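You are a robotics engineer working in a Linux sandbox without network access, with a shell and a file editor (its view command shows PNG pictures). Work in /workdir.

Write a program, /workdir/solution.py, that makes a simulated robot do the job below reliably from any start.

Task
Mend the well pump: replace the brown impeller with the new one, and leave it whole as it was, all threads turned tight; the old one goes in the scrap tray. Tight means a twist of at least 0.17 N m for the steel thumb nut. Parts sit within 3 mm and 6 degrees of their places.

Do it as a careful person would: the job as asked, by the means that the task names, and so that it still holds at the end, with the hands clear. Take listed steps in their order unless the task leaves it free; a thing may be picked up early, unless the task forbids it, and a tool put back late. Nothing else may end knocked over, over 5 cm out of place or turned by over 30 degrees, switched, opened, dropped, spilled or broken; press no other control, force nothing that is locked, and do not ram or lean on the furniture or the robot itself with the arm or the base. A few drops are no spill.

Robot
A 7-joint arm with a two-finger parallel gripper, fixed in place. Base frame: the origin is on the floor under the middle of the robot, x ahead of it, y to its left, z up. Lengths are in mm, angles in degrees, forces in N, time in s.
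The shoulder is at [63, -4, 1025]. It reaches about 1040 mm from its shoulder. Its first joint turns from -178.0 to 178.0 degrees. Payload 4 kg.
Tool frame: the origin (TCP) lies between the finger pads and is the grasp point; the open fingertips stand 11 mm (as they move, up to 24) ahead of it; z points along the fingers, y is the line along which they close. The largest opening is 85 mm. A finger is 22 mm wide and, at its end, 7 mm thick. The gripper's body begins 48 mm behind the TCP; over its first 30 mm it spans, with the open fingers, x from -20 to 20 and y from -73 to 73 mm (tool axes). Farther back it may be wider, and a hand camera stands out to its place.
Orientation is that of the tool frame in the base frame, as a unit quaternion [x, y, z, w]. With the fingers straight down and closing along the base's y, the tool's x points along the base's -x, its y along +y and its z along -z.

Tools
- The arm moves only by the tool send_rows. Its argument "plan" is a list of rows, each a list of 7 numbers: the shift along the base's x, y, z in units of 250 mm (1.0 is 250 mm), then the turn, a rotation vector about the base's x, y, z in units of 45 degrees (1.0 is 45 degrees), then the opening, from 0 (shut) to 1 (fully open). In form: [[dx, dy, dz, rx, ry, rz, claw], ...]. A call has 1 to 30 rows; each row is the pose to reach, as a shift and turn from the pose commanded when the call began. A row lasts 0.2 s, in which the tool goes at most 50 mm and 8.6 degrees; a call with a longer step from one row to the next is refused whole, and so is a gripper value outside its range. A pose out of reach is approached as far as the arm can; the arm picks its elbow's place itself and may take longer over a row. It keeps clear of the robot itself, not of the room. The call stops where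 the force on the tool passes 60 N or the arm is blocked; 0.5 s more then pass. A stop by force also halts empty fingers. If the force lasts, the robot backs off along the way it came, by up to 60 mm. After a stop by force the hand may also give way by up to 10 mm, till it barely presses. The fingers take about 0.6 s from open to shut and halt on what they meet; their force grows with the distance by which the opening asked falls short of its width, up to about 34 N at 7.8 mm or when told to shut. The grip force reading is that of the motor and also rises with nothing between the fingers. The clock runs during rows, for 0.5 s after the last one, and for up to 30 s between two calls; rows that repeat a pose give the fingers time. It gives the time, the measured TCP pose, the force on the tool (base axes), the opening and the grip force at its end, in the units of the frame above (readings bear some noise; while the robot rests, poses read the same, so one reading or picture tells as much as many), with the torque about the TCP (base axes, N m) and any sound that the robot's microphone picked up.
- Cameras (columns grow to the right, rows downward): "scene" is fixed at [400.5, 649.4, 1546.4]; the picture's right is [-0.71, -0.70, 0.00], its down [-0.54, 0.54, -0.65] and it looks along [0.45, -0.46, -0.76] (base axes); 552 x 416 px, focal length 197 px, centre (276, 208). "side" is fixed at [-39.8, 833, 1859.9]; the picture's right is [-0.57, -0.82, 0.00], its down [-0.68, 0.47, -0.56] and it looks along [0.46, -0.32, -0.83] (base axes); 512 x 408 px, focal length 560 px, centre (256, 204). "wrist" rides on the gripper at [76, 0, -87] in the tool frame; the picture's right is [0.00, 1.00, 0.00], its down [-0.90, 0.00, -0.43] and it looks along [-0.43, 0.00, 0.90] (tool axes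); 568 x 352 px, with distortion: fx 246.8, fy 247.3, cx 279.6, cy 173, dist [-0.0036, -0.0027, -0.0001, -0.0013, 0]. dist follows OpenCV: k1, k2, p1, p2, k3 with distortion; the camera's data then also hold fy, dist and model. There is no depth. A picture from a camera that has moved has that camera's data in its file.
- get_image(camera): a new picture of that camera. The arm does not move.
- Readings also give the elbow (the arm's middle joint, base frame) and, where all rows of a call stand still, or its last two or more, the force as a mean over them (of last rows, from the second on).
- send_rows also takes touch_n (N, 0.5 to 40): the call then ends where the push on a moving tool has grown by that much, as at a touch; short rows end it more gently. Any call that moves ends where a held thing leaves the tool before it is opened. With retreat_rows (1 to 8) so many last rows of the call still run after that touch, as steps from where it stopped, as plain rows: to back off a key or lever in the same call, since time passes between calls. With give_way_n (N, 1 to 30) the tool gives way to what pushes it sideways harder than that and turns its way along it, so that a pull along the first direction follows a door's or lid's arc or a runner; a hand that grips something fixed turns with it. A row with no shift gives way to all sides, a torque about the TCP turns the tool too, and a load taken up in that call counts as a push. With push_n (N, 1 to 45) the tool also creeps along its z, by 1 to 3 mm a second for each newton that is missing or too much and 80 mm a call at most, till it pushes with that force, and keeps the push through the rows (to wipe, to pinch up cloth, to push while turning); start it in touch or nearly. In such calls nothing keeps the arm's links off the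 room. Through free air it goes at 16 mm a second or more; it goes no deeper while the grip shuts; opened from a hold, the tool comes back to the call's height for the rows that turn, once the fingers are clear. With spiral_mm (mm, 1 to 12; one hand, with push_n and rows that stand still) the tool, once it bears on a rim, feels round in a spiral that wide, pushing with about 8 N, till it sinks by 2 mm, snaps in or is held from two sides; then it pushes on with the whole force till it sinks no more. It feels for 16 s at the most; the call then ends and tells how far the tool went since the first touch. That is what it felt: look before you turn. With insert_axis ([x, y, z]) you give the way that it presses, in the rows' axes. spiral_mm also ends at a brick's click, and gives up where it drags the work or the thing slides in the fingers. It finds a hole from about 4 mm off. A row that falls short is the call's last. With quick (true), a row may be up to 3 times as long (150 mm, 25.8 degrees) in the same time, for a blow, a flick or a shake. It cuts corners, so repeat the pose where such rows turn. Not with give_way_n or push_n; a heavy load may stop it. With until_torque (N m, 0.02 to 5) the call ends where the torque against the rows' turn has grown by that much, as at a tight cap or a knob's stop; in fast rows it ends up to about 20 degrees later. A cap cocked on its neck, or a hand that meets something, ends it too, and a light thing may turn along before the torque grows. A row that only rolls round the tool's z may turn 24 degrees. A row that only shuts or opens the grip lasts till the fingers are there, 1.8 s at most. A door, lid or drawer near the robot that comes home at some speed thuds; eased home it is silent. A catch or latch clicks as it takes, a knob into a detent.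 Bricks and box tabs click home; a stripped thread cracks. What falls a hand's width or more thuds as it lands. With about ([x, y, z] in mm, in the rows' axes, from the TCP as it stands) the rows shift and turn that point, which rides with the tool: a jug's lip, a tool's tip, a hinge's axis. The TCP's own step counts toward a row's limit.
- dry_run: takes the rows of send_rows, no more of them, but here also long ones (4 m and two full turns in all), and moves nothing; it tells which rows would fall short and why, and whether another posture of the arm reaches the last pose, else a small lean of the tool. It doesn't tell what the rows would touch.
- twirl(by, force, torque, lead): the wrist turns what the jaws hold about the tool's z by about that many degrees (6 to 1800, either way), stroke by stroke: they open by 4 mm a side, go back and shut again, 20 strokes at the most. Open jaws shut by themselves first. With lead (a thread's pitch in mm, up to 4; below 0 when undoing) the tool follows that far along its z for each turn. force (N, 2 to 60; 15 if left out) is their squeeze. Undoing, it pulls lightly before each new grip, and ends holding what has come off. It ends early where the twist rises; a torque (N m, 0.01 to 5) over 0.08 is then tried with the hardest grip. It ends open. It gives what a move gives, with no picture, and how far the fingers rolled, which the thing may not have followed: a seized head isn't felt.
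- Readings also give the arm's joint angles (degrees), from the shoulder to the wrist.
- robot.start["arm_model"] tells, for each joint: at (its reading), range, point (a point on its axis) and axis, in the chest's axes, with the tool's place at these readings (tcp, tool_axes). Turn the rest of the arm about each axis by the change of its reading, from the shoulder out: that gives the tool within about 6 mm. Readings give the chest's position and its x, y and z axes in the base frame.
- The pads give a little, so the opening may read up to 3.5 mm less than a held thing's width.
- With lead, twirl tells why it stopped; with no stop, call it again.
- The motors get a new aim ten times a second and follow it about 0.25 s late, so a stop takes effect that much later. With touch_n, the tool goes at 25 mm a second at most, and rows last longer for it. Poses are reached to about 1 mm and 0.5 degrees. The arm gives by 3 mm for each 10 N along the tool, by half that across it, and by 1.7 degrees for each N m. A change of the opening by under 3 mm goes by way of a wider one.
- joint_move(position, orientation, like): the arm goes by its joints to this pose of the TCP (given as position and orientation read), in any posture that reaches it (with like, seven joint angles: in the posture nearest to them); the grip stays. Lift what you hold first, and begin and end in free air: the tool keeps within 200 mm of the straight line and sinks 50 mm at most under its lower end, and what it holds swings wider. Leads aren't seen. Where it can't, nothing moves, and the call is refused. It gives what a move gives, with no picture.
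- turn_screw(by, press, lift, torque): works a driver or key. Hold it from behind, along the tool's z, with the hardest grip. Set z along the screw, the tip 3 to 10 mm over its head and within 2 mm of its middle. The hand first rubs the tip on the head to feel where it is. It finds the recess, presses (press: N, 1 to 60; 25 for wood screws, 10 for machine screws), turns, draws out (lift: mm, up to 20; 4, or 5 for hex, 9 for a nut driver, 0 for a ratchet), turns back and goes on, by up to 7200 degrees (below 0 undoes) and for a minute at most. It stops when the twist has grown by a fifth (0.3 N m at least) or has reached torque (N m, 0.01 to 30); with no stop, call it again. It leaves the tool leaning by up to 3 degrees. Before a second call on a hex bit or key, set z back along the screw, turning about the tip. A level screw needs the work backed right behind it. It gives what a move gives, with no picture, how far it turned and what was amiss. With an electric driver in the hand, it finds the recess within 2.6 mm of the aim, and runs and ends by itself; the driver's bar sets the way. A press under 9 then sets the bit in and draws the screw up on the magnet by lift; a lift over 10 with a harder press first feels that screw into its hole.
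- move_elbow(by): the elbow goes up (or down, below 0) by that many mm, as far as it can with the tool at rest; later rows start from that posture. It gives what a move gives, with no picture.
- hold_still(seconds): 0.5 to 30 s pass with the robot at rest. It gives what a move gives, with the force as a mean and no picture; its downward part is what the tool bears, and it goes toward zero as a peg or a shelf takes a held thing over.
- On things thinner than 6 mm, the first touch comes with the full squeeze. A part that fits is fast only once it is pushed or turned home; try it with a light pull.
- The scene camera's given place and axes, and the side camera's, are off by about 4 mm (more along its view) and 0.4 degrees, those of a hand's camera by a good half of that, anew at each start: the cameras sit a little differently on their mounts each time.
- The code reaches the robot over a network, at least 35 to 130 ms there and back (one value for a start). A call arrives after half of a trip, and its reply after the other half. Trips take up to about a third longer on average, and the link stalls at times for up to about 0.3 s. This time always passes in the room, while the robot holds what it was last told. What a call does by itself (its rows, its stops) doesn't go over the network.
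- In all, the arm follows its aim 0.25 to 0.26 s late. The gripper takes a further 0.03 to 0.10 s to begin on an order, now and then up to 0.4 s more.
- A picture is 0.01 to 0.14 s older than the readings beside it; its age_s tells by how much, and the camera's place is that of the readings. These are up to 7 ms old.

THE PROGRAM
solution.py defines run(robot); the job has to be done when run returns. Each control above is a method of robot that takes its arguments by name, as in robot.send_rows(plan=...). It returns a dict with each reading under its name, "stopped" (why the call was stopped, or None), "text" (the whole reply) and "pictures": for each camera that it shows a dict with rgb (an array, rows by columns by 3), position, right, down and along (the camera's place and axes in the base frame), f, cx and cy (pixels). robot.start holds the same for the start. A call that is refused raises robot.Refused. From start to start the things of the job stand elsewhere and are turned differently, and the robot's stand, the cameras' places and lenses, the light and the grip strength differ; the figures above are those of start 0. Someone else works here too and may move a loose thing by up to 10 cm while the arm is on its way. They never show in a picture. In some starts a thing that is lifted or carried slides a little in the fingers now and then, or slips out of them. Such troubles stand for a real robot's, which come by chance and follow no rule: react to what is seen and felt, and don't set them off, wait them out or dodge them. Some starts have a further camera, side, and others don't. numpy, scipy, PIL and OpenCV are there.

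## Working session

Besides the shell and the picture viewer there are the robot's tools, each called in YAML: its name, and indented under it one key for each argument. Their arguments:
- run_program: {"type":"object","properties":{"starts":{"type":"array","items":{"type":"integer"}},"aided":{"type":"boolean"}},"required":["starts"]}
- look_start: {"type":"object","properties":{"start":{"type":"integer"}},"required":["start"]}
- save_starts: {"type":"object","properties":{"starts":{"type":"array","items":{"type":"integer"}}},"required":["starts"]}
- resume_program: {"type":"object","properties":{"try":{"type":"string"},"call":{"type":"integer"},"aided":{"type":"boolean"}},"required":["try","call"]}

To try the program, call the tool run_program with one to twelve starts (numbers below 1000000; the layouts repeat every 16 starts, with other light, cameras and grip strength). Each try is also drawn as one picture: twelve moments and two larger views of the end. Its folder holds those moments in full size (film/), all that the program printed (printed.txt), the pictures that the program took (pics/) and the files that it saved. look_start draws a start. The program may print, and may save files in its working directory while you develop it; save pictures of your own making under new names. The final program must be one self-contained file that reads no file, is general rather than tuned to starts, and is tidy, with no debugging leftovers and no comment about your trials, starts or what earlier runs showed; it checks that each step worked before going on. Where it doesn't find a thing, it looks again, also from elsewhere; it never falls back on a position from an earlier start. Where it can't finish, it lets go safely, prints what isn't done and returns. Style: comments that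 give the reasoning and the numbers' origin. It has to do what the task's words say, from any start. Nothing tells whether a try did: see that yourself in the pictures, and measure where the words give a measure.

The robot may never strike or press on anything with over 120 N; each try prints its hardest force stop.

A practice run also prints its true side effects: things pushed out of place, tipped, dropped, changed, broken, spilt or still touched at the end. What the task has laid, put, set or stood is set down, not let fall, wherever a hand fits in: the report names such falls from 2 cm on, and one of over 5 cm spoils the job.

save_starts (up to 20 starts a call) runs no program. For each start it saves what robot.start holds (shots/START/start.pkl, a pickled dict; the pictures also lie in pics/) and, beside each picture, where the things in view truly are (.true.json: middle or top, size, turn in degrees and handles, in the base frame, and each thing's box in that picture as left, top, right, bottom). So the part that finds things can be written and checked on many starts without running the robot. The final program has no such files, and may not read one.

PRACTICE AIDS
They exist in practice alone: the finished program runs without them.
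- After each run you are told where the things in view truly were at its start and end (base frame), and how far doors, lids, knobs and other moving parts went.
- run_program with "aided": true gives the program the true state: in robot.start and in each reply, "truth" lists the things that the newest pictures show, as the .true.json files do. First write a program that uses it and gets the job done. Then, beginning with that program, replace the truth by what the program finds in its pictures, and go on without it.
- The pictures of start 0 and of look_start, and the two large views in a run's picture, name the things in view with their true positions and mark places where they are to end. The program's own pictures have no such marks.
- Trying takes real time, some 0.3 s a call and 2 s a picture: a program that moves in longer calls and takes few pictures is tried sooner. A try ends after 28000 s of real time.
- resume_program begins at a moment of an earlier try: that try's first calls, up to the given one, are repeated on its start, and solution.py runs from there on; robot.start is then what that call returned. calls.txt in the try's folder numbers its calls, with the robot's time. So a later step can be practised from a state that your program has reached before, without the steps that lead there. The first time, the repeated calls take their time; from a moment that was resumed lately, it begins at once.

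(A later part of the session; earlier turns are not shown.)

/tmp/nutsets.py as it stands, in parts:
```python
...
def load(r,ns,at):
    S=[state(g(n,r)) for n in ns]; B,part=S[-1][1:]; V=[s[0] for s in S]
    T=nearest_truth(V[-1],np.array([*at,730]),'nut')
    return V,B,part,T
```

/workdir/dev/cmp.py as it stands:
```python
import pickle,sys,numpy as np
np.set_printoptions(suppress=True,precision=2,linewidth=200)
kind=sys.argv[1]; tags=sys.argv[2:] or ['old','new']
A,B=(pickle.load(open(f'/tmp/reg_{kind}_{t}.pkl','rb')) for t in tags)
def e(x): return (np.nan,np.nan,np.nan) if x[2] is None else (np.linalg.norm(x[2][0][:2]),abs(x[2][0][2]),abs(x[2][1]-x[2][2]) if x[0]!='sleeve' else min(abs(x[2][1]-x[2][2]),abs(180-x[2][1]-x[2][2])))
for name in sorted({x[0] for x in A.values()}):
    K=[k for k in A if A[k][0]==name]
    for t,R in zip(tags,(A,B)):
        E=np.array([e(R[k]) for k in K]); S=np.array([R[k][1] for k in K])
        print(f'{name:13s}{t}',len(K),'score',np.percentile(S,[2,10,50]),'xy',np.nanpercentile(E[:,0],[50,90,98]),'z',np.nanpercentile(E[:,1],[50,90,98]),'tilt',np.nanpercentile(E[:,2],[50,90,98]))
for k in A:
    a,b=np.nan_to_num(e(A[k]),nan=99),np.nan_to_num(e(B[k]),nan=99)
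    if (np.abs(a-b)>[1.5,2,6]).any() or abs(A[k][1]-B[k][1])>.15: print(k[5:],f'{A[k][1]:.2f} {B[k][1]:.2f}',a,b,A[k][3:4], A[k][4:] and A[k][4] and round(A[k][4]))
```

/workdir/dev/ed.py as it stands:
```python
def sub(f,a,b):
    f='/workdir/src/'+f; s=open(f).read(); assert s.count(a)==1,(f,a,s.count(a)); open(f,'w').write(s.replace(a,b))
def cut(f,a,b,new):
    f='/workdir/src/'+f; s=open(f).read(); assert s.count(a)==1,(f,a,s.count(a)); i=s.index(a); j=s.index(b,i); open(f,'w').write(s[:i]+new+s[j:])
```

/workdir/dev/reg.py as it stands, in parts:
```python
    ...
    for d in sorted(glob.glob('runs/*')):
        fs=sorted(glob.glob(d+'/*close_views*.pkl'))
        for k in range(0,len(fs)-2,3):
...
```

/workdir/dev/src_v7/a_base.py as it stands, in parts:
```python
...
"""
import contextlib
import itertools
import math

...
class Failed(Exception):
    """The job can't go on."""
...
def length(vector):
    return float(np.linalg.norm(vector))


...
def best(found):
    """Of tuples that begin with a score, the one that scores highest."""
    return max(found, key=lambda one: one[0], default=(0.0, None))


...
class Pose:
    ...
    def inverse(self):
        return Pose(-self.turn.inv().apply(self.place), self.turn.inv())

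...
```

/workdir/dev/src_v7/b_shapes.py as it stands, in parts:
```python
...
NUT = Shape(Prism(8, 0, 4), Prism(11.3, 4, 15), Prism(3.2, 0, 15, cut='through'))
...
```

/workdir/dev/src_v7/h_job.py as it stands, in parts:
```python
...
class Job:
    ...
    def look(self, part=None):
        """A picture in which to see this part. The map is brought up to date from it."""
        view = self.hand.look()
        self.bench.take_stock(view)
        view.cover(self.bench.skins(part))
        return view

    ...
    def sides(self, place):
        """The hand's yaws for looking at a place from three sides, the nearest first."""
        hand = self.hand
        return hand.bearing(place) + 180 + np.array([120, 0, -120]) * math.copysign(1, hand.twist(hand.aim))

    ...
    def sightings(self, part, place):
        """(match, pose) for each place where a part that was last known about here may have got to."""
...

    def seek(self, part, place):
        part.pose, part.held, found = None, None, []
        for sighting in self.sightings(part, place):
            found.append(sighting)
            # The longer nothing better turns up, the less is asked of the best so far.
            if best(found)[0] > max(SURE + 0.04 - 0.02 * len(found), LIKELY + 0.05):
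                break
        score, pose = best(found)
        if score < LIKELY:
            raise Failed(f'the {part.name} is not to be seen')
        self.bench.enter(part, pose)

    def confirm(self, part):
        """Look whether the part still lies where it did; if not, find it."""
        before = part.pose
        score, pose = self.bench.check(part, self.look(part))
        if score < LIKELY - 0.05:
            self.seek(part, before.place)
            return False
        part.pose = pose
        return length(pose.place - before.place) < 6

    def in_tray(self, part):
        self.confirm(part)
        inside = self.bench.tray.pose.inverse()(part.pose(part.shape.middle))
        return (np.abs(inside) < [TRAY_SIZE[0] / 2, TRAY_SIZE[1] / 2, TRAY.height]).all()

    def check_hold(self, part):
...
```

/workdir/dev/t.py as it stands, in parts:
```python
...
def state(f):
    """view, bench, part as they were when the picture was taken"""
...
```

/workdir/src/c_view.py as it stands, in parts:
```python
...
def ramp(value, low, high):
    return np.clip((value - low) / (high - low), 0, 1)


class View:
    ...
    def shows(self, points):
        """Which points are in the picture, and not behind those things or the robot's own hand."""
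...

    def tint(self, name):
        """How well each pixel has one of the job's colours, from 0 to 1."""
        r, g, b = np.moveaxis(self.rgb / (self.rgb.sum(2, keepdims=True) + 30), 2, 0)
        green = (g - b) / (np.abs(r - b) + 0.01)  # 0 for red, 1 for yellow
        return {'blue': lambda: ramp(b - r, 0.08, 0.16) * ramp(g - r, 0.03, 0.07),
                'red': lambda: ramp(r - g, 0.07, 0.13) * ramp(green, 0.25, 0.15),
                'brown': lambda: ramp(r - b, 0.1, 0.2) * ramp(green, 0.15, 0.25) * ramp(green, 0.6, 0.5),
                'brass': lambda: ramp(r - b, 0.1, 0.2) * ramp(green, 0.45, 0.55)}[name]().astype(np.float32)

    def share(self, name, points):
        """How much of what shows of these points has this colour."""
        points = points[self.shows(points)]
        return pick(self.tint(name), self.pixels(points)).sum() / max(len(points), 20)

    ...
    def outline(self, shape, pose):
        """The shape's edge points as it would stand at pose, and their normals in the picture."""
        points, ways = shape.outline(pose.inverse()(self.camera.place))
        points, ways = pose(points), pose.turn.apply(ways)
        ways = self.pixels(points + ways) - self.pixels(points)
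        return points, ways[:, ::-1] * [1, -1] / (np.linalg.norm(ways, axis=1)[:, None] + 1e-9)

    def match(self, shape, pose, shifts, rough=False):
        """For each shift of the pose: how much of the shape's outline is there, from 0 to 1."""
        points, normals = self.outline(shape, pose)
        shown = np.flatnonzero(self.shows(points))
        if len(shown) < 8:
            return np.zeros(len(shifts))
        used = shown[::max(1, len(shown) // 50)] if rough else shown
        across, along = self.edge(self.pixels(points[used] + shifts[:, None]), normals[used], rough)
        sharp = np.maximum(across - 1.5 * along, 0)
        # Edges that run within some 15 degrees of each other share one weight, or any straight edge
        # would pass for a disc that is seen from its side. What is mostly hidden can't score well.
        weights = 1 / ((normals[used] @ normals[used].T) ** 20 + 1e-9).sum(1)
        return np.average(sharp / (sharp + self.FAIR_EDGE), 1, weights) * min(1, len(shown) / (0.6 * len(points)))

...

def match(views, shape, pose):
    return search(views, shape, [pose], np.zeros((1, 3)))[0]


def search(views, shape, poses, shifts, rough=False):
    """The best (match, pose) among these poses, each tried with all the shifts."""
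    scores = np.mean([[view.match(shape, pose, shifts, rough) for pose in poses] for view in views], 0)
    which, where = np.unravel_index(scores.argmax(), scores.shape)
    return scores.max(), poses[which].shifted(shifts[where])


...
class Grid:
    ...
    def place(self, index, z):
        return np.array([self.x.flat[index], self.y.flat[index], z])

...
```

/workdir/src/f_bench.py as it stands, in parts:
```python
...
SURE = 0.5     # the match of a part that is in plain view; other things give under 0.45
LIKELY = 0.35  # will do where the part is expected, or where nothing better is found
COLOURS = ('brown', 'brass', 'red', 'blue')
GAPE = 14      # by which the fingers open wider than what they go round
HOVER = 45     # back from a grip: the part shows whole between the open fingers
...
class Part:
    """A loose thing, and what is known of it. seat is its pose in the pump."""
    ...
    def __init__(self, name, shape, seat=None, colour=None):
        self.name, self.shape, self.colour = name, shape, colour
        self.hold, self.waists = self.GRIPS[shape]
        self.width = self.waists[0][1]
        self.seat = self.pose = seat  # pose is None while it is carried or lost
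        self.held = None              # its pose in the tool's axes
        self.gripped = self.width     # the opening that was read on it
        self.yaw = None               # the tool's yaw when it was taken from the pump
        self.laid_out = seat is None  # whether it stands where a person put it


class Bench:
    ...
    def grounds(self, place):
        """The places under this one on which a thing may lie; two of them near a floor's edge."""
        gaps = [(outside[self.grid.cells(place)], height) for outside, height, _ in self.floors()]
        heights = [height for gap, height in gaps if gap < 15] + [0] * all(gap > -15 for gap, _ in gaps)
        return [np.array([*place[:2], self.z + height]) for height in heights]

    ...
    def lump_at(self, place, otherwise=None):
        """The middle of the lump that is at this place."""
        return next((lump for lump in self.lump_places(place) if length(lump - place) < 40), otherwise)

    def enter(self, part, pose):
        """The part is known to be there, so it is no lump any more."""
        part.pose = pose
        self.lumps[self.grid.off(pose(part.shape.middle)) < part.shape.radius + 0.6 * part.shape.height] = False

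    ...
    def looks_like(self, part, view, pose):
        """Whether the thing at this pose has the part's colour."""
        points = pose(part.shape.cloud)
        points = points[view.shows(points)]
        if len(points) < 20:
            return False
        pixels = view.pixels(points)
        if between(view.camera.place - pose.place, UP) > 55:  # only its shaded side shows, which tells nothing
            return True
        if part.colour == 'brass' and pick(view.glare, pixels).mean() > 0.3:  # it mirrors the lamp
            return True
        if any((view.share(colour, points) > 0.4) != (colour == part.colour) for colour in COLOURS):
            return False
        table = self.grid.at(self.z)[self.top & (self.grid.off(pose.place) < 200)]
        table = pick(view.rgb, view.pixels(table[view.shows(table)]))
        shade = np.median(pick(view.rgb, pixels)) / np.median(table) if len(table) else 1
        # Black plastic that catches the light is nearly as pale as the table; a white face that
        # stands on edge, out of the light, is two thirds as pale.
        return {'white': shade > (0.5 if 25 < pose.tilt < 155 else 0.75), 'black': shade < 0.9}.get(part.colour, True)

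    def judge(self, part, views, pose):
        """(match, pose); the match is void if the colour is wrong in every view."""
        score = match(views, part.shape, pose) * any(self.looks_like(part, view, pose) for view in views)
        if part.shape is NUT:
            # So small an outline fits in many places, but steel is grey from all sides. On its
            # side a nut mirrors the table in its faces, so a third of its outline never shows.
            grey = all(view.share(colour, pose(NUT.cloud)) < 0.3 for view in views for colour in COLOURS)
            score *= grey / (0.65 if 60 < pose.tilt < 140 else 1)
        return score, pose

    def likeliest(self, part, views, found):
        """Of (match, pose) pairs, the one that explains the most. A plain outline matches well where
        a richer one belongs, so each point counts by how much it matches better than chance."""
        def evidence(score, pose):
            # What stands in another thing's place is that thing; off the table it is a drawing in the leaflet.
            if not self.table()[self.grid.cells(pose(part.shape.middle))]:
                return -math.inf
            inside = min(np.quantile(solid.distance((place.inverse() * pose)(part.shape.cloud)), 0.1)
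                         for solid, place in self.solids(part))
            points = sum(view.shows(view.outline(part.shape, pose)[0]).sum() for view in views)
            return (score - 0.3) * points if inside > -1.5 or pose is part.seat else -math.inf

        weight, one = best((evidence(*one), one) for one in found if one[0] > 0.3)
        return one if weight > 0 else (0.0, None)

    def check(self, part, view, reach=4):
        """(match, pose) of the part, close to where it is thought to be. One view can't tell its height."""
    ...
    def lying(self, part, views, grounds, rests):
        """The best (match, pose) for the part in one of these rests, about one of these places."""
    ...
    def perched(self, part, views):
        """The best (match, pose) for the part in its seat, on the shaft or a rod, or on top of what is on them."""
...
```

```bash
cd /workdir && cat > /tmp/e.py <<'E'
exec(open('/workdir/dev/ed.py').read())
import re
cut('c_view.py',"    def tint(self, name):","    def share(",'''    @functools.cached_property
    def tints(self):
        """For each of the job's colours: how well each pixel has it, from 0 to 1."""
        r, g, b = np.moveaxis(self.rgb / (self.rgb.sum(2, keepdims=True) + 30), 2, 0)
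        green = (g - b) / (np.abs(r - b) + 0.01)  # 0 for red, 1 for yellow
        return {'blue': ramp(b - r, 0.08, 0.16) * ramp(g - r, 0.03, 0.07),
                'red': ramp(r - g, 0.07, 0.13) * ramp(green, 0.25, 0.15),
                'brown': ramp(r - b, 0.1, 0.2) * ramp(green, 0.15, 0.25) * ramp(green, 0.6, 0.5),
                'brass': ramp(r - b, 0.1, 0.2) * ramp(green, 0.45, 0.55)}

''')
sub('a_base.py',"import contextlib\n","import contextlib\nimport functools\n")
sub('f_bench.py',"COLOURS = ('brown', 'brass', 'red', 'blue')\n","")
for f in ('c_view.py','d_survey.py','f_bench.py','h_job.py','g_plan.py'):
    s=open('src/'+f).read(); s=re.sub(r"\.tint\(([^()]*)\)",r".tints[\1]",s).replace('in COLOURS','in view.tints'); open('src/'+f,'w').write(s)
E
python /tmp/e.py; grep -n "tint" src/*.py | cut -c1-170; python - <<'E'
exec(open('/workdir/dev/t.py').read())
v,B,p=state('runs/047_start11006/192_confirm_impeller.pkl'); print({k:x.dtype for k,x in v.tints.items()},B.check(p,v)[0])
E
sed -i "s#fs=sorted(glob.glob(d+'/\*close_views\*.pkl'))#fs=sorted(glob.glob(d+'/*close_views*.pkl')+glob.glob(d+'/*pump_views*.pkl'))#" dev/reg.py
sed -i "s#            n+=1#            key=(d,tri[0].split('_')[-1],tuple(np.round(np.mean([pickle.load(open(f,'rb'))['arm']['position'] for f in tri],0)[:2]/25))); seen[key]=seen.get(key,0)+1\n            if seen[key]>2: continue\n            n+=1#; s#^    n=0#    n=0; seen={}#" dev/reg.py
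time ( (SRC=dev/src_v7 python dev/reg.py hand old; SRC=dev/src_v7 python dev/reg.py check old) & (python dev/reg.py hand new; python dev/reg.py check new); wait)
```

```text
src/c_view.py:90:    def tints(self):
src/c_view.py:102:        return pick(self.tints[name], self.pixels(points)).sum() / max(len(points), 20)
src/c_view.py:236:    tints = [(view.tints['blue'], view.tints['brass']) for view in views]
src/c_view.py:243:                  for view, (blue, brass) in zip(views, tints)]
src/f_bench.py:143:            strange[inside] = 1 - pick(view.tints[colour], view.pixels(points))[inside]
src/f_bench.py:192:        red = pick(view.tints['red'], view.pixels(grid.at(self.z + TRAY.height - 8)))
src/f_bench.py:218:        if any((view.share(colour, points) > 0.4) != (colour == part.colour) for colour in view.tints):
src/f_bench.py:233:            grey = all(view.share(colour, pose(NUT.cloud)) < 0.3 for view in views for colour in view.tints)
{'blue': dtype('float32'), 'red': dtype('float32'), 'brown': dtype('float32'), 'brass': dtype('float32')} 0.5331717672879173
real	4m8.881s
user	8m4.083s
sys	0m3.152s
```

```bash
cd /workdir && python dev/cmp.py hand | cut -c1-170 | head -50; python dev/cmp.py check | cut -c1-170 | head -70; (SRC=dev/src_v7 nohup python dev/reg.py seek old >/tmp/o1 2>&1 &) ; (nohup python dev/reg.py seek new >/tmp/o2 2>&1 &)
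```

```text
diffuser     old 139 score [0.41 0.43 0.56] xy [0.56 1.15 1.49] z [0.29 0.61 1.15] tilt [  0.27 179.73 179.93]
diffuser     new 139 score [0.39 0.42 0.54] xy [0.56 1.15 1.49] z [0.29 0.61 1.15] tilt [  0.27 179.73 179.93]
head         old 130 score [0.33 0.52 0.64] xy [0.55 0.97 1.41] z [0.3  0.7  1.32] tilt [0.25 0.87 2.32]
head         new 130 score [0.27 0.52 0.65] xy [0.55 0.97 1.41] z [0.3  0.7  1.32] tilt [0.25 0.87 2.32]
impeller     old 64 score [0.32 0.35 0.43] xy [0.49 0.89 1.04] z [0.3  0.7  0.93] tilt [0.28 0.86 0.98]
impeller     new 64 score [0.3  0.35 0.43] xy [0.49 0.89 1.04] z [0.3  0.7  0.93] tilt [0.28 0.86 0.98]
new impeller old 89 score [0.32 0.38 0.47] xy [0.52 0.84 0.99] z [0.2  0.59 1.42] tilt [0.27 0.86 0.98]
new impeller new 89 score [0.31 0.35 0.44] xy [0.52 0.84 0.99] z [0.2  0.59 1.42] tilt [0.27 0.86 0.98]
nut          old 275 score [0.32 0.41 0.52] xy [0.55 1.07 2.62] z [0.3  0.71 3.89] tilt [  0.23   0.88 164.89]
nut          new 275 score [0.28 0.38 0.52] xy [0.55 1.05 1.72] z [0.3  0.7  4.01] tilt [  0.23   0.88 164.89]
sleeve       old 105 score [0.39 0.43 0.49] xy [0.56 0.92 1.17] z [0.31 0.75 0.9 ] tilt [0.2  0.56 0.8 ]
sleeve       new 105 score [0.39 0.43 0.49] xy [0.56 0.92 1.17] z [0.31 0.75 0.9 ] tilt [0.2  0.56 0.8 ]
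019_start13/033_check_hold_nut.pkl 0.49 0.18 [ 3.82  1.44 87.53] [ 0.37  0.5  99.92] () ()
020_start0/016_check_hold_nut.pkl 0.49 0.42 [ 0.85  3.65 12.61] [ 1.05  4.52 20.56] () ()
020_start13/035_check_hold_nut.pkl 0.50 0.33 [ 4.29  1.61 87.39] [ 5.35  2.96 91.14] () ()
020_start3/011_check_hold_nut.pkl 0.43 0.28 [ 3.14  6.88 95.92] [  0.61   4.59 119.71] () ()
020_start4/023_check_hold_nut.pkl 0.46 0.35 [ 1.    5.57 21.49] [ 0.24  3.9  41.52] () ()
020_start9/011_check_hold_nut.pkl 0.58 0.20 [ 3.25  1.45 87.95] [ 0.65  0.44 99.86] () ()
020_start9/064_check_hold_head.pkl 0.42 0.25 [0.44 0.58 3.01] [0.44 0.58 3.01] () ()
diffuser     old 200 score [0.46 0.52 0.65] xy [0.68 1.18 2.72] z [0.1  0.2  3.92] tilt [0.   0.   8.96]
diffuser     new 200 score [0.46 0.52 0.65] xy [0.68 1.18 2.72] z [0.1  0.2  3.92] tilt [0.   0.   8.96]
head         old 203 score [0.36 0.57 0.63] xy [0.61 1.1  2.1 ] z [0.6  0.71 1.65] tilt [0.   0.96 3.2 ]
head         new 203 score [0.31 0.56 0.63] xy [0.6  1.09 2.1 ] z [0.6  0.71 1.65] tilt [0.   0.96 3.2 ]
impeller     old 129 score [0.  0.  0.5] xy [0.62 1.1  1.52] z [0.11 1.1  2.69] tilt [0. 0. 0.]
impeller     new 129 score [0.42 0.45 0.5 ] xy [0.63 1.11 1.52] z [0.11 1.1  2.69] tilt [0. 0. 0.]
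new impeller old 227 score [0.28 0.6  0.66] xy [ 0.55  1.04 40.91] z [0.1 0.3 1. ] tilt [0.   0.14 0.31]
new impeller new 227 score [0.15 0.61 0.66] xy [ 0.55  1.04 45.56] z [0.1 0.3 1. ] tilt [0.   0.14 0.31]
nut          old 360 score [0.   0.42 0.71] xy [  0.65   2.28 278.33] z [  0.61   0.87 136.6 ] tilt [  0.    10.16 157.16]
nut          new 360 score [0.   0.36 0.71] xy [  0.67   4.47 278.33] z [  0.61   0.87 136.6 ] tilt [  0.    10.16 157.16]
sleeve       old 176 score [0.26 0.45 0.6 ] xy [ 0.58  1.28 31.35] z [0.1  0.53 6.1 ] tilt [ 0.  0. 42.]
sleeve       new 176 score [0.22 0.4  0.61] xy [ 0.58  1.28 31.63] z [0.1  0.53 6.1 ] tilt [ 0.  0. 42.]
016_start18/051_confirm_newimpeller.pkl 0.53 0.24 [199.33  64.7   90.  ] [199.39  64.7   90.  ] () ()
016_start26/033_confirm_sleeve.pkl 0.47 0.52 [29.55  6.08 41.88] [31.67  6.08 41.88] () ()
016_start26/051_confirm_sleeve.pkl 0.00 0.19 [30.91  5.88 41.77] [22.9   5.88 41.77] () ()
016_start26/066_confirm_sleeve.pkl 0.00 0.18 [30.59  6.12 41.97] [32.22  6.12 41.97] () ()
020_start0/036_confirm_nut.pkl 0.52 0.40 [0.27 0.6  0.  ] [4.44 0.6  0.  ] () ()
024_start123/025_confirm_newimpeller.pkl 0.04 0.04 [29.15  0.    0.  ] [38.1  0.   0. ] () ()
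026_start3002/041_confirm_newimpeller.pkl 0.01 0.01 [89.38  0.1   0.16] [81.06  0.1   0.16] () ()
028_start3007/114_confirm_nut.pkl 0.52 0.36 [0.64 0.6  0.  ] [0.44 0.6  0.  ] () ()
029_start4003/048_confirm_nut.pkl 0.17 0.18 [322.83   3.29  10.85] [319.14   3.29  10.85] () ()
029_start4003/061_confirm_nut.pkl 0.54 0.26 [288.96 124.72  81.62] [285.29 124.72  81.62] () ()
029_start4003/070_confirm_nut.pkl 0.53 0.26 [282.46 127.67  81.57] [282.46 127.67  81.57] () ()
029_start4007/060_confirm_nut.pkl 0.40 0.41 [0.32 0.5  0.  ] [7.26 0.5  0.  ] () ()
029_start4014/057_confirm_nut.pkl 0.35 0.31 [0.26 0.7  0.  ] [4.73 0.7  0.  ] () ()
047_start11000/228_confirm_nut.pkl 0.00 0.00 [94.46  0.86 97.79] [98.33  0.86 97.79] () ()
047_start11000/373_confirm_nut.pkl 0.00 0.00 [23.69  4.7  35.4 ] [21.42  4.7  35.4 ] () ()
047_start11004/042_confirm_sleeve.pkl 0.29 0.26 [3.59 5.3  8.  ] [5.82 5.3  8.  ] () ()
047_start11004/410_confirm_nut.pkl 0.00 0.00 [98.35  1.01 95.54] [92.72  1.01 95.54] () ()
047_start11005/090_confirm_nut.pkl 0.00 0.00 [202.68 136.6   90.  ] [205.92 136.6   90.  ] () ()
047_start11005/164_confirm_nut.pkl 0.18 0.00 [202.53 136.6   90.  ] [202.53 136.6   90.  ] () ()
047_start11005/225_confirm_nut.pkl 0.66 0.00 [167.75 158.7  157.91] [167.75 158.7  157.91] () ()
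047_start11005/240_confirm_nut.pkl 0.00 0.00 [205.14 136.6   90.  ] [196.56 136.6   90.  ] () ()
047_start11006/066_confirm_impeller.pkl 0.00 0.53 [0.54 0.1  0.  ] [0.54 0.1  0.  ] () ()
047_start11006/075_confirm_impeller.pkl 0.00 0.53 [0.66 0.1  0.  ] [0.66 0.1  0.  ] () ()
047_start11006/084_confirm_impeller.pkl 0.00 0.53 [0.27 0.1  0.  ] [0.27 0.1  0.  ] () ()
047_start11006/093_confirm_impeller.pkl 0.00 0.54 [0.26 0.1  0.  ] [0.34 0.1  0.  ] () ()
047_start11006/102_confirm_impeller.pkl 0.00 0.53 [0.65 0.1  0.  ] [0.65 0.1  0.  ] () ()
047_start11006/111_confirm_impeller.pkl 0.00 0.53 [0.82 0.1  0.  ] [0.82 0.1  0.  ] () ()
047_start11006/120_confirm_impeller.pkl 0.00 0.54 [0.77 0.1  0.  ] [0.77 0.1  0.  ] () ()
047_start11006/129_confirm_impeller.pkl 0.00 0.54 [0.55 0.1  0.  ] [0.55 0.1  0.  ] () ()
047_start11006/138_confirm_impeller.pkl 0.00 0.53 [1.09 0.1  0.  ] [1.09 0.1  0.  ] () ()
047_start11006/147_confirm_impeller.pkl 0.00 0.53 [0.8 0.1 0. ] [0.83 0.1  0.  ] () ()
047_start11006/156_confirm_impeller.pkl 0.00 0.54 [0.48 0.1  0.  ] [0.48 0.1  0.  ] () ()
047_start11006/165_confirm_impeller.pkl 0.00 0.55 [0.62 0.1  0.  ] [0.62 0.1  0.  ] () ()
047_start11006/174_confirm_impeller.pkl 0.00 0.54 [0.65 0.1  0.  ] [0.65 0.1  0.  ] () ()
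047_start11006/183_confirm_impeller.pkl 0.00 0.52 [0.35 0.1  0.  ] [0.39 0.1  0.  ] () ()
047_start11006/192_confirm_impeller.pkl 0.00 0.53 [0.54 0.1  0.  ] [0.56 0.1  0.  ] () ()
```

```bash
cd /workdir && sleep 570; ls -la /tmp/reg_seek*; cat /tmp/o1 /tmp/o2
```

```text
-rw-r--r-- 1 agent agent 39474 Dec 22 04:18 /tmp/reg_seek_new.pkl
-rw-r--r-- 1 agent agent 38334 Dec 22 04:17 /tmp/reg_seek_old.pkl
```

```bash
cd /workdir && while pgrep -f reg.py >/dev/null && [ $((SECONDS)) -lt 560 ]; do sleep 5; done; ls -la /tmp/reg_seek*
```

```text
-rw-r--r-- 1 agent agent 39474 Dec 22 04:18 /tmp/reg_seek_new.pkl
-rw-r--r-- 1 agent agent 38334 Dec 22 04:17 /tmp/reg_seek_old.pkl
```

```bash
cd /workdir && ps aux | grep reg.py | head; cat /tmp/o1 /tmp/o2
```

```text
agent    14641  0.0  0.0   4320  2616 ?        S    06:49   0:00 grep reg.py
```

```bash
cd /workdir && for i in $(seq 112); do ps aux | grep -q "[d]ev/reg.py" || break; sleep 5; done; ls -la /tmp/reg_seek*
```

```text
-rw-r--r-- 1 agent agent 39474 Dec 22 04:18 /tmp/reg_seek_new.pkl
-rw-r--r-- 1 agent agent 38334 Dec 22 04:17 /tmp/reg_seek_old.pkl
```

```bash
cd /workdir && for i in $(seq 112); do ps aux | grep -q "[d]ev/reg.py" || break; sleep 5; done; ls -la /tmp/reg_seek*; cat /tmp/o1 /tmp/o2
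```

```text
-rw-r--r-- 1 agent agent 43085 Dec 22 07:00 /tmp/reg_seek_new.pkl
-rw-r--r-- 1 agent agent 49070 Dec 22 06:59 /tmp/reg_seek_old.pkl
```

```bash
cd /workdir && cat > /tmp/a.py <<'E'
import pickle,numpy as np
np.set_printoptions(suppress=True,precision=2,linewidth=200)
A,B=(pickle.load(open(f'/tmp/reg_seek_{t}.pkl','rb')) for t in __import__('sys').argv[1:3])
def cls(x):
    if x[2] is None: return 'none' if x[1]<=0 else 'false'
    d=np.linalg.norm(x[2][0]); dt=abs(x[2][1]-x[2][2]); dt=min(dt,abs(180-x[2][1]-x[2][2])) if x[0]=='sleeve' else dt
    return 'true' if d<5 and dt<20 else 'flip' if d<10 else 'false'
for name in sorted({x[0] for x in A.values()}):
    for t,R in (('old',A),('new',B)):
        X=[x for x in R.values() if x[0]==name]; s=f'{name:13s}{t}'
        for c,sel in (('up',lambda x:cls(x)=='true' and not 20<x[2][2]<160),('side',lambda x:cls(x)=='true' and 20<x[2][2]<160),('flip',lambda x:cls(x)=='flip'),('false',lambda x:cls(x)=='false')):
            v=[x[1] for x in X if sel(x)]; s+=f' {c} {len(v)} '+(str(np.percentile(v,[0,50,100])) if v else '')
        print(s)
for k in A:
    if cls(A[k])!=cls(B[k]) and 'true' in (cls(A[k]),cls(B[k])): print(k[5:],cls(A[k]),round(A[k][1],2),'->',cls(B[k]),round(B[k][1],2),(A[k][2] or B[k][2])[2])
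E
cp /tmp/a.py dev/cmpseek.py; python dev/cmpseek.py old new
```

```text
diffuser     old up 9 [0.47 0.72 0.76] side 4 [0.53 0.59 0.63] flip 1 [0.46 0.46 0.46] false 2 [0.33 0.33 0.33]
diffuser     new up 9 [0.47 0.72 0.75] side 4 [0.51 0.56 0.61] flip 1 [0.45 0.45 0.45] false 2 [0.32 0.33 0.33]
head         old up 6 [0.53 0.6  0.66] side 7 [0.38 0.44 0.47] flip 0  false 2 [0.32 0.35 0.38]
head         new up 6 [0.52 0.59 0.66] side 6 [0.31 0.39 0.44] flip 0  false 1 [0.31 0.31 0.31]
impeller     old up 5 [0.43 0.5  0.53] side 2 [0.48 0.5  0.51] flip 0  false 0 
impeller     new up 5 [0.43 0.51 0.53] side 2 [0.44 0.46 0.49] flip 0  false 0 
new impeller old up 4 [0.62 0.64 0.68] side 1 [0.47 0.47 0.47] flip 0  false 2 [0.35 0.35 0.36]
new impeller new up 4 [0.63 0.65 0.68] side 1 [0.36 0.36 0.36] flip 0  false 0 
nut          old up 84 [0.45 0.6  0.75] side 39 [0.3  0.46 0.6 ] flip 0  false 60 [0.3  0.36 0.85]
nut          new up 84 [0.46 0.61 0.75] side 37 [0.34 0.45 0.59] flip 1 [0.32 0.32 0.32] false 4 [0.32 0.35 0.42]
sleeve       old up 7 [0.52 0.64 0.72] side 3 [0.45 0.48 0.54] flip 1 [0.38 0.38 0.38] false 1 [0.3 0.3 0.3]
sleeve       new up 7 [0.53 0.65 0.73] side 3 [0.43 0.43 0.49] flip 0  false 0 
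020_start3/062_close_views_head.pkl true 0.44 -> none 0.0 58
047_start11003/021_close_views_nut.pkl true 0.4 -> flip 0.32 90
047_start11004/129_close_views_nut.pkl true 0.3 -> none 0.0 90
```

```bash
cd /workdir && cat > /tmp/e.py <<'E'
exec(open('/workdir/dev/ed.py').read())
sub('c_view.py','''    def match(self, shape, pose, shifts, rough=False):
        """For each shift of the pose: how much of the shape's outline is there, from 0 to 1."""
''','''    def match(self, shape, pose, shifts, rough=False, even=False):
        """For each shift of the pose: how much of the shape's outline is there, from 0 to 1.
        With even, the edges that run within some 15 degrees of each other count as one."""
''')
cut('c_view.py',"        # Edges that run within some 15","        return np.average(sharp","""        weights = 1 / ((normals[used] @ normals[used].T) ** 20 + 1e-9).sum(1) if even else None
        # What is mostly hidden can't score well.
""")
sub('c_view.py','''def match(views, shape, pose):
    return search(views, shape, [pose], np.zeros((1, 3)))[0]
''','''def match(views, shape, pose, even=False):
    return np.mean([view.match(shape, pose, np.zeros((1, 3)), even=even) for view in views])
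''')
cut('f_bench.py',"    def judge(self, part, views, pose):","    def likeliest(",'''    def judge(self, part, views, pose):
        """(match, pose); the match is void if the colour is wrong in every view. A nut's small outline
        fits in many places, and from the side along any straight edge, so more is asked of it."""
        score = match(views, part.shape, pose, even=part.shape is NUT)
        if part.shape is NUT:
            # Steel is grey from all sides. On edge, its faces mirror the table and hide a third of its outline.
            grey = all(view.share(colour, pose(NUT.cloud)) < 0.3 for view in views for colour in view.tints)
            score *= grey / (0.62 if 60 < pose.tilt < 140 else 1)
        return score * any(self.looks_like(part, view, pose) for view in views), pose

''')
sub('f_bench.py',"""        self.laid_out = seat is None  # whether it stands where a person put it
""","""        self.laid_out = seat is None  # whether it stands where a person put it
        self.misses = []              # the places where it was thought to be, but was not to be had
""")
cut('h_job.py',"    def seek(self, part, place):","    def in_tray(",'''    def seek(self, part, place):
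        if part.pose:
            part.misses.append(part.pose(part.shape.middle))
        part.pose, part.held, found = None, None, []
        for score, pose in self.sightings(part, place):
            # Something else may look like it, so each miss at a place counts against that place.
            misses = sum(length(pose(part.shape.middle) - miss) < 10 for miss in part.misses) if pose else 0
            found.append((score - 0.05 * misses, pose))
            # The longer nothing better turns up, the less is asked of the best so far.
            if best(found)[0] > max(SURE + 0.04 - 0.02 * len(found), LIKELY + 0.05):
                break
        score, pose = best(found)
        if score < FAINT:
            raise Failed(f'the {part.name} is not to be seen')
        self.bench.enter(part, pose)

    def confirm(self, part):
        """Look whether the part still lies where it did; if not, find it. What has fallen over shows less well."""
        before = part.pose
        score, pose = self.bench.check(part, self.look(part))
        if score < (LIKELY - 0.05 if before.tilt < 8 else FAINT):
            self.seek(part, before.place)
            return False
        part.pose = pose
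        return length(pose.place - before.place) < 6

''')
sub('f_bench.py',"""LIKELY = 0.35  # will do where the part is expected, or where nothing better is found
""","""LIKELY = 0.35  # will do where the part is expected
FAINT = 0.22   # more than bare table gives, and so worth a try where nothing better is found
""")
E
python /tmp/e.py; awk 'length>120' src/[a-h]_*.py; cat > dev/nutreg.py <<'E'
import os; os.environ['OMP_NUM_THREADS']=os.environ['OPENBLAS_NUM_THREADS']='1'
exec(open('/workdir/dev/t.py').read()); cv2.setNumThreads(1)
half=int(sys.argv[1]); out={}
for n,(tri,how,t,spot) in enumerate(pickle.load(open('/tmp/nutset.pkl','rb'))):
    if n%2!=half or how=='perchedlow' or (t and t['tilt']==0 and how=='lying' and n%3): continue
    S=[state(f) for f in tri]; views=[s[0] for s in S]; _,B,part=S[2]; part.pose=None
    spot=np.array([*spot[:2],B.z])
    s,p=B.perched(part,views) if how=='perched' else B.lying(part,views,B.grounds(B.lump_at(spot,spot)),Part.RESTS[NUT])
    out[tri[0]]=(how,t and t['tilt'],s,p and t and (length(p(NUT.middle)-t['centre']),p.tilt),p and B.pump.inverse()(p(NUT.middle)))
pickle.dump(out,open(f'/tmp/nutreg{half}.pkl','wb'))
E
cat > dev/nutshow.py <<'E'
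import pickle,numpy as np
np.set_printoptions(suppress=True,precision=2,linewidth=200)
R={**pickle.load(open('/tmp/nutreg0.pkl','rb')),**pickle.load(open('/tmp/nutreg1.pkl','rb'))}
good=lambda x:x[3] and x[3][0]<4.5 and abs(x[3][1]-x[1])<20
print('side',np.sort([x[2] for x in R.values() if good(x) and x[1]==90])); print('other',np.sort([x[2] for x in R.values() if good(x) and x[1]!=90]))
for k,x in R.items():
    if not good(x) and (x[1] is not None or x[2]>0): print(k[5:24],x)
E
time (python dev/nutreg.py 0 & python dev/nutreg.py 1; wait); python dev/nutshow.py
```

```text
side [0.31 0.32 0.35 0.4  0.42 0.42 0.42 0.43 0.43 0.43 0.43 0.45 0.45 0.46 0.46 0.46 0.46 0.46 0.47 0.47 0.47 0.48 0.48 0.49 0.49 0.49 0.5  0.53 0.53 0.53 0.53 0.54 0.54 0.56 0.57 0.58]
other [0.46 0.56 0.56 0.57 0.57 0.57 0.57 0.57 0.57 0.58 0.58 0.58 0.58 0.58 0.59 0.59 0.59 0.59 0.59 0.59 0.6  0.6  0.6  0.6  0.6  0.61 0.61 0.61 0.61 0.62 0.62 0.62 0.62 0.63 0.63 0.63 0.64 0.65 0.65
 0.66 0.66 0.67 0.67 0.7  0.7 ]
020_start0/018_clos ('lying', 180, 0.0, None, None)
047_start11000/010_ ('perched', 44, np.float64(0.5173067170890555), (3.447541009832082, 135.0), array([ 52.36,   5.97, 145.29]))
019_start3/054_clos ('lying', None, np.float64(0.6553698365668118), None, array([-301.56,  -68.74,    7.5 ]))
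025_start2005/084_c ('lying', None, np.float64(0.4590104370680426), None, array([149.9 , -29.99,   9.59]))
real	5m23.379s
user	10m0.156s
sys	0m0.762s
```

```bash
cd /workdir && cat > /tmp/a.py <<'E'
exec(open('/workdir/dev/t.py').read())
for tri,how,t,spot in pickle.load(open('/tmp/nutset.pkl','rb')):
    if any(k in tri[0] for k in ('11000/267','11000/277','11000/010','11004/010')):
        S=[state(f) for f in tri]; views=[s[0] for s in S]; _,B,part=S[2]; part.pose=None; rec=[]; lik=B.likeliest
        B.likeliest=lambda a,b,f:(rec.extend(f),lik(a,b,f))[1]
        s,p=B.perched(part,views); print(tri[0],t['tilt'],s,p.tilt)
        for s,p in sorted((r for r in rec if r[1] and r[0]>.3),key=lambda r:-r[0])[:7]: print('   ',round(s,2),'even',match(views,NUT,p,True).round(2),'plain',match(views,NUT,p).round(2),round(p.tilt),round(length(p(NUT.middle)-t['centre']),1),sum(v.shows(v.outline(NUT,p)[0]).sum() for v in views))
E
python /tmp/a.py
```

```text
runs/047_start11000/010_pump_views_nut.pkl 44 0.5173067170890555 135.0
    0.59 even 0.59 plain 0.6 47 1.0 282
    0.54 even 0.59 plain 0.6 47 1.0 283
    0.52 even 0.32 plain 0.33 135 3.4 396
    0.52 even 0.32 plain 0.33 135 3.4 396
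    0.43 even 0.27 plain 0.3 90 7.5 347
    0.39 even 0.39 plain 0.4 148 2.0 402
    0.38 even 0.27 plain 0.3 90 7.4 347
runs/047_start11000/267_pump_views_nut.pkl 133 0.5904980264378898 135.0
    0.63 even 0.63 plain 0.62 0 79.0 216
    0.62 even 0.62 plain 0.62 5 79.5 219
    0.59 even 0.37 plain 0.38 135 1.1 353
    0.59 even 0.37 plain 0.38 135 1.1 353
    0.57 even 0.62 plain 0.61 5 79.5 219
    0.55 even 0.37 plain 0.38 134 0.8 354
    0.46 even 0.29 plain 0.29 135 77.7 385
runs/047_start11000/277_pump_views_nut.pkl 133 0.577860338325203 135.0
    0.63 even 0.63 plain 0.63 0 79.1 215
    0.62 even 0.62 plain 0.62 4 79.6 220
    0.58 even 0.36 plain 0.37 135 1.2 356
    0.58 even 0.36 plain 0.37 135 1.2 356
    0.57 even 0.62 plain 0.62 5 79.6 220
    0.53 even 0.36 plain 0.37 134 1.0 356
    0.45 even 0.28 plain 0.29 135 77.7 398
runs/047_start11004/010_pump_views_nut.pkl 33 0.5728394055102141 38.68887617643668
    0.57 even 0.57 plain 0.58 39 0.7 279
    0.46 even 0.29 plain 0.29 135 4.6 402
    0.46 even 0.29 plain 0.29 135 4.6 402
    0.38 even 0.38 plain 0.38 149 2.6 411
    0.37 even 0.23 plain 0.32 90 8.3 325
    0.34 even 0.24 plain 0.33 88 8.5 348
    0.34 even 0.39 plain 0.39 150 2.0 412
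```

```bash
cd /workdir && cat > /tmp/e.py <<'E'
exec(open('/workdir/dev/ed.py').read())
sub('f_bench.py',"(0.62 if 60 < pose.tilt < 140 else 1)","(0.62 if 60 < pose.tilt < 120 else 1)")
E
python /tmp/e.py; ./build.sh near 0.5
```

```text
2157 solution.py
```

run_program:
  starts: [11000,11003,11004,11006]
  aided: true

```text
start 11000: the program ran to its end; ended at 489 s after 194 calls; force stops 0; side effects: pump head on the floor; picture: runs/048_start11000/film.png
truly, at the start (base frame, mm): impeller middle [399.0, 433.0, 729.0], turned 165.0 degrees; steel sleeve middle [477.0, 463.0, 803.0], turned -45.0 degrees; brass pump head middle [477.0, 463.0, 859.0], turned -45.0 degrees; steel thumb nut middle [441.0, 500.0, 860.0], turned -45.0 degrees; steel thumb nut middle [514.0, 426.0, 860.0], turned -45.0 degrees; scrap tray top [319.0, 555.0, 724.0], turned 56.0 degrees
truly, at the end (base frame, mm): impeller middle [399.0, 433.0, 729.0], turned 165.0 degrees; black diffuser middle [477.0, 463.0, 821.0], turned -45.0 degrees; steel sleeve middle [477.0, 463.0, 803.0], turned -45.0 degrees; brass pump head middle [-228.0, -208.0, 27.0], turned 148.0 degrees; steel thumb nut middle [388.0, 315.0, 732.0], turned -71.0 degrees; steel thumb nut middle [562.0, 343.0, 727.0], turned 174.0 degrees; brown impeller middle [477.0, 463.0, 822.0], turned -45.0 degrees; scrap tray top [319.0, 555.0, 724.0], turned 56.0 degrees; pump leaflet middle [714.0, 670.0, 853.0], turned -57.0 degrees; scrap tray middle [319.0, 555.0, 734.0], turned 56.0 degrees
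The nut is neither in the fingers nor in its place; looking for it.
The head is neither in the fingers nor in its place; looking for it.
Stopped: the head is not to be seen.
Not done: scrap the brown impeller, fit the new impeller, close the pump, tighten the nuts, check the scrap tray.

start 11003: the program ran to its end; ended at 1269 s after 656 calls; force stops 0; side effects: none; picture: runs/048_start11003/film.png
truly, at the start (base frame, mm): impeller middle [214.0, 637.0, 729.0], turned -17.0 degrees; steel sleeve middle [477.0, 534.0, 803.0], turned -45.0 degrees; brass pump head middle [477.0, 534.0, 859.0], turned -45.0 degrees; steel thumb nut middle [441.0, 571.0, 860.0], turned -45.0 degrees; steel thumb nut middle [514.0, 497.0, 860.0], turned -45.0 degrees; scrap tray top [341.0, 693.0, 724.0], turned -33.0 degrees
truly, at the end (base frame, mm): impeller middle [477.0, 534.0, 822.0], turned 135.0 degrees; steel sleeve middle [478.0, 534.0, 803.0], turned -42.0 degrees; brass pump head middle [478.0, 534.0, 859.0], turned 135.0 degrees; steel thumb nut middle [441.0, 571.0, 860.0], turned 172.0 degrees; steel thumb nut middle [514.0, 497.0, 860.0], turned 3.0 degrees; brown impeller middle [343.0, 693.0, 733.0], turned -67.0 degrees; scrap tray top [341.0, 694.0, 724.0], turned -33.0 degrees; scrap tray middle [341.0, 694.0, 734.0], turned -33.0 degrees; pump leaflet middle [599.0, 774.0, 853.0], turned -26.0 degrees
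The nut is neither in the fingers nor in its place; looking for it.
The head is neither in the fingers nor in its place; looking for it.
The sleeve is neither in the fingers nor in its place; looking for it.
The sleeve is neither in the fingers nor in its place; looking for it.
The nuts bear a twist of 0.40 and 0.40 N m.
The pump is mended.

start 11004: the program ran to its end; ended at 594 s after 207 calls; force stops 0; side effects: none; picture: runs/048_start11004/film.png
truly, at the start (base frame, mm): impeller middle [689.0, -9.0, 729.0], turned 98.0 degrees; steel sleeve middle [615.0, -60.0, 803.0], turned -90.0 degrees; brass pump head middle [615.0, -60.0, 859.0], turned -90.0 degrees; steel thumb nut middle [615.0, -8.0, 860.0], turned -90.0 degrees; steel thumb nut middle [615.0, -112.0, 860.0], turned -90.0 degrees; scrap tray top [529.0, 160.0, 724.0], turned -38.0 degrees; scrap tray middle [529.0, 160.0, 734.0], turned -38.0 degrees
truly, at the end (base frame, mm): impeller middle [689.0, -9.0, 729.0], turned 98.0 degrees; steel sleeve middle [615.0, -60.0, 803.0], turned -90.0 degrees; brass pump head middle [615.0, -60.0, 859.0], turned -90.0 degrees; steel thumb nut middle [772.0, 53.0, 727.0], turned -166.0 degrees; steel thumb nut middle [651.0, 82.0, 727.0], turned 128.0 degrees; scrap tray top [529.0, 160.0, 724.0], turned -38.0 degrees; pump leaflet middle [865.0, -108.0, 853.0], turned -96.0 degrees; scrap tray middle [529.0, 160.0, 734.0], turned -38.0 degrees
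The nut is neither in the fingers nor in its place; looking for it.
Stopped: the hand has no room to get at the nut.
Not done: scrap the brown impeller, fit the new impeller, close the pump, tighten the nuts, check the scrap tray.

start 11006: the program ran to its end; ended at 3160 s after 1415 calls; force stops 0; side effects: none; picture: runs/048_start11006/film.png
truly, at the start (base frame, mm): impeller middle [378.0, 398.0, 729.0], turned 162.0 degrees; steel sleeve middle [442.0, 428.0, 803.0], turned -45.0 degrees; brass pump head middle [442.0, 428.0, 859.0], turned -45.0 degrees; steel thumb nut middle [405.0, 464.0, 860.0], turned -45.0 degrees; steel thumb nut middle [479.0, 391.0, 860.0], turned -45.0 degrees; scrap tray top [261.0, 593.0, 724.0], turned -15.0 degrees
truly, at the end (base frame, mm): impeller middle [442.0, 428.0, 822.0], turned -45.0 degrees; steel sleeve middle [442.0, 427.0, 803.0], turned -42.0 degrees; brass pump head middle [442.0, 427.0, 859.0], turned -45.0 degrees; steel thumb nut middle [405.0, 464.0, 860.0], turned -21.0 degrees; steel thumb nut middle [479.0, 391.0, 860.0], turned 106.0 degrees; brown impeller middle [245.0, 600.0, 742.0], turned 146.0 degrees; scrap tray top [243.0, 602.0, 724.0], turned -16.0 degrees; scrap tray middle [243.0, 602.0, 734.0], turned -16.0 degrees
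The nut is neither in the fingers nor in its place; looking for it.
The impeller is neither in the fingers nor in its place; looking for it.
The diffuser is neither in the fingers nor in its place; looking for it.
The head is neither in the fingers nor in its place; looking for it.
The nut is neither in the fingers nor in its place; looking for it.
The nuts bear a twist of 0.36 and 0.33 N m.
The pump is mended.
```

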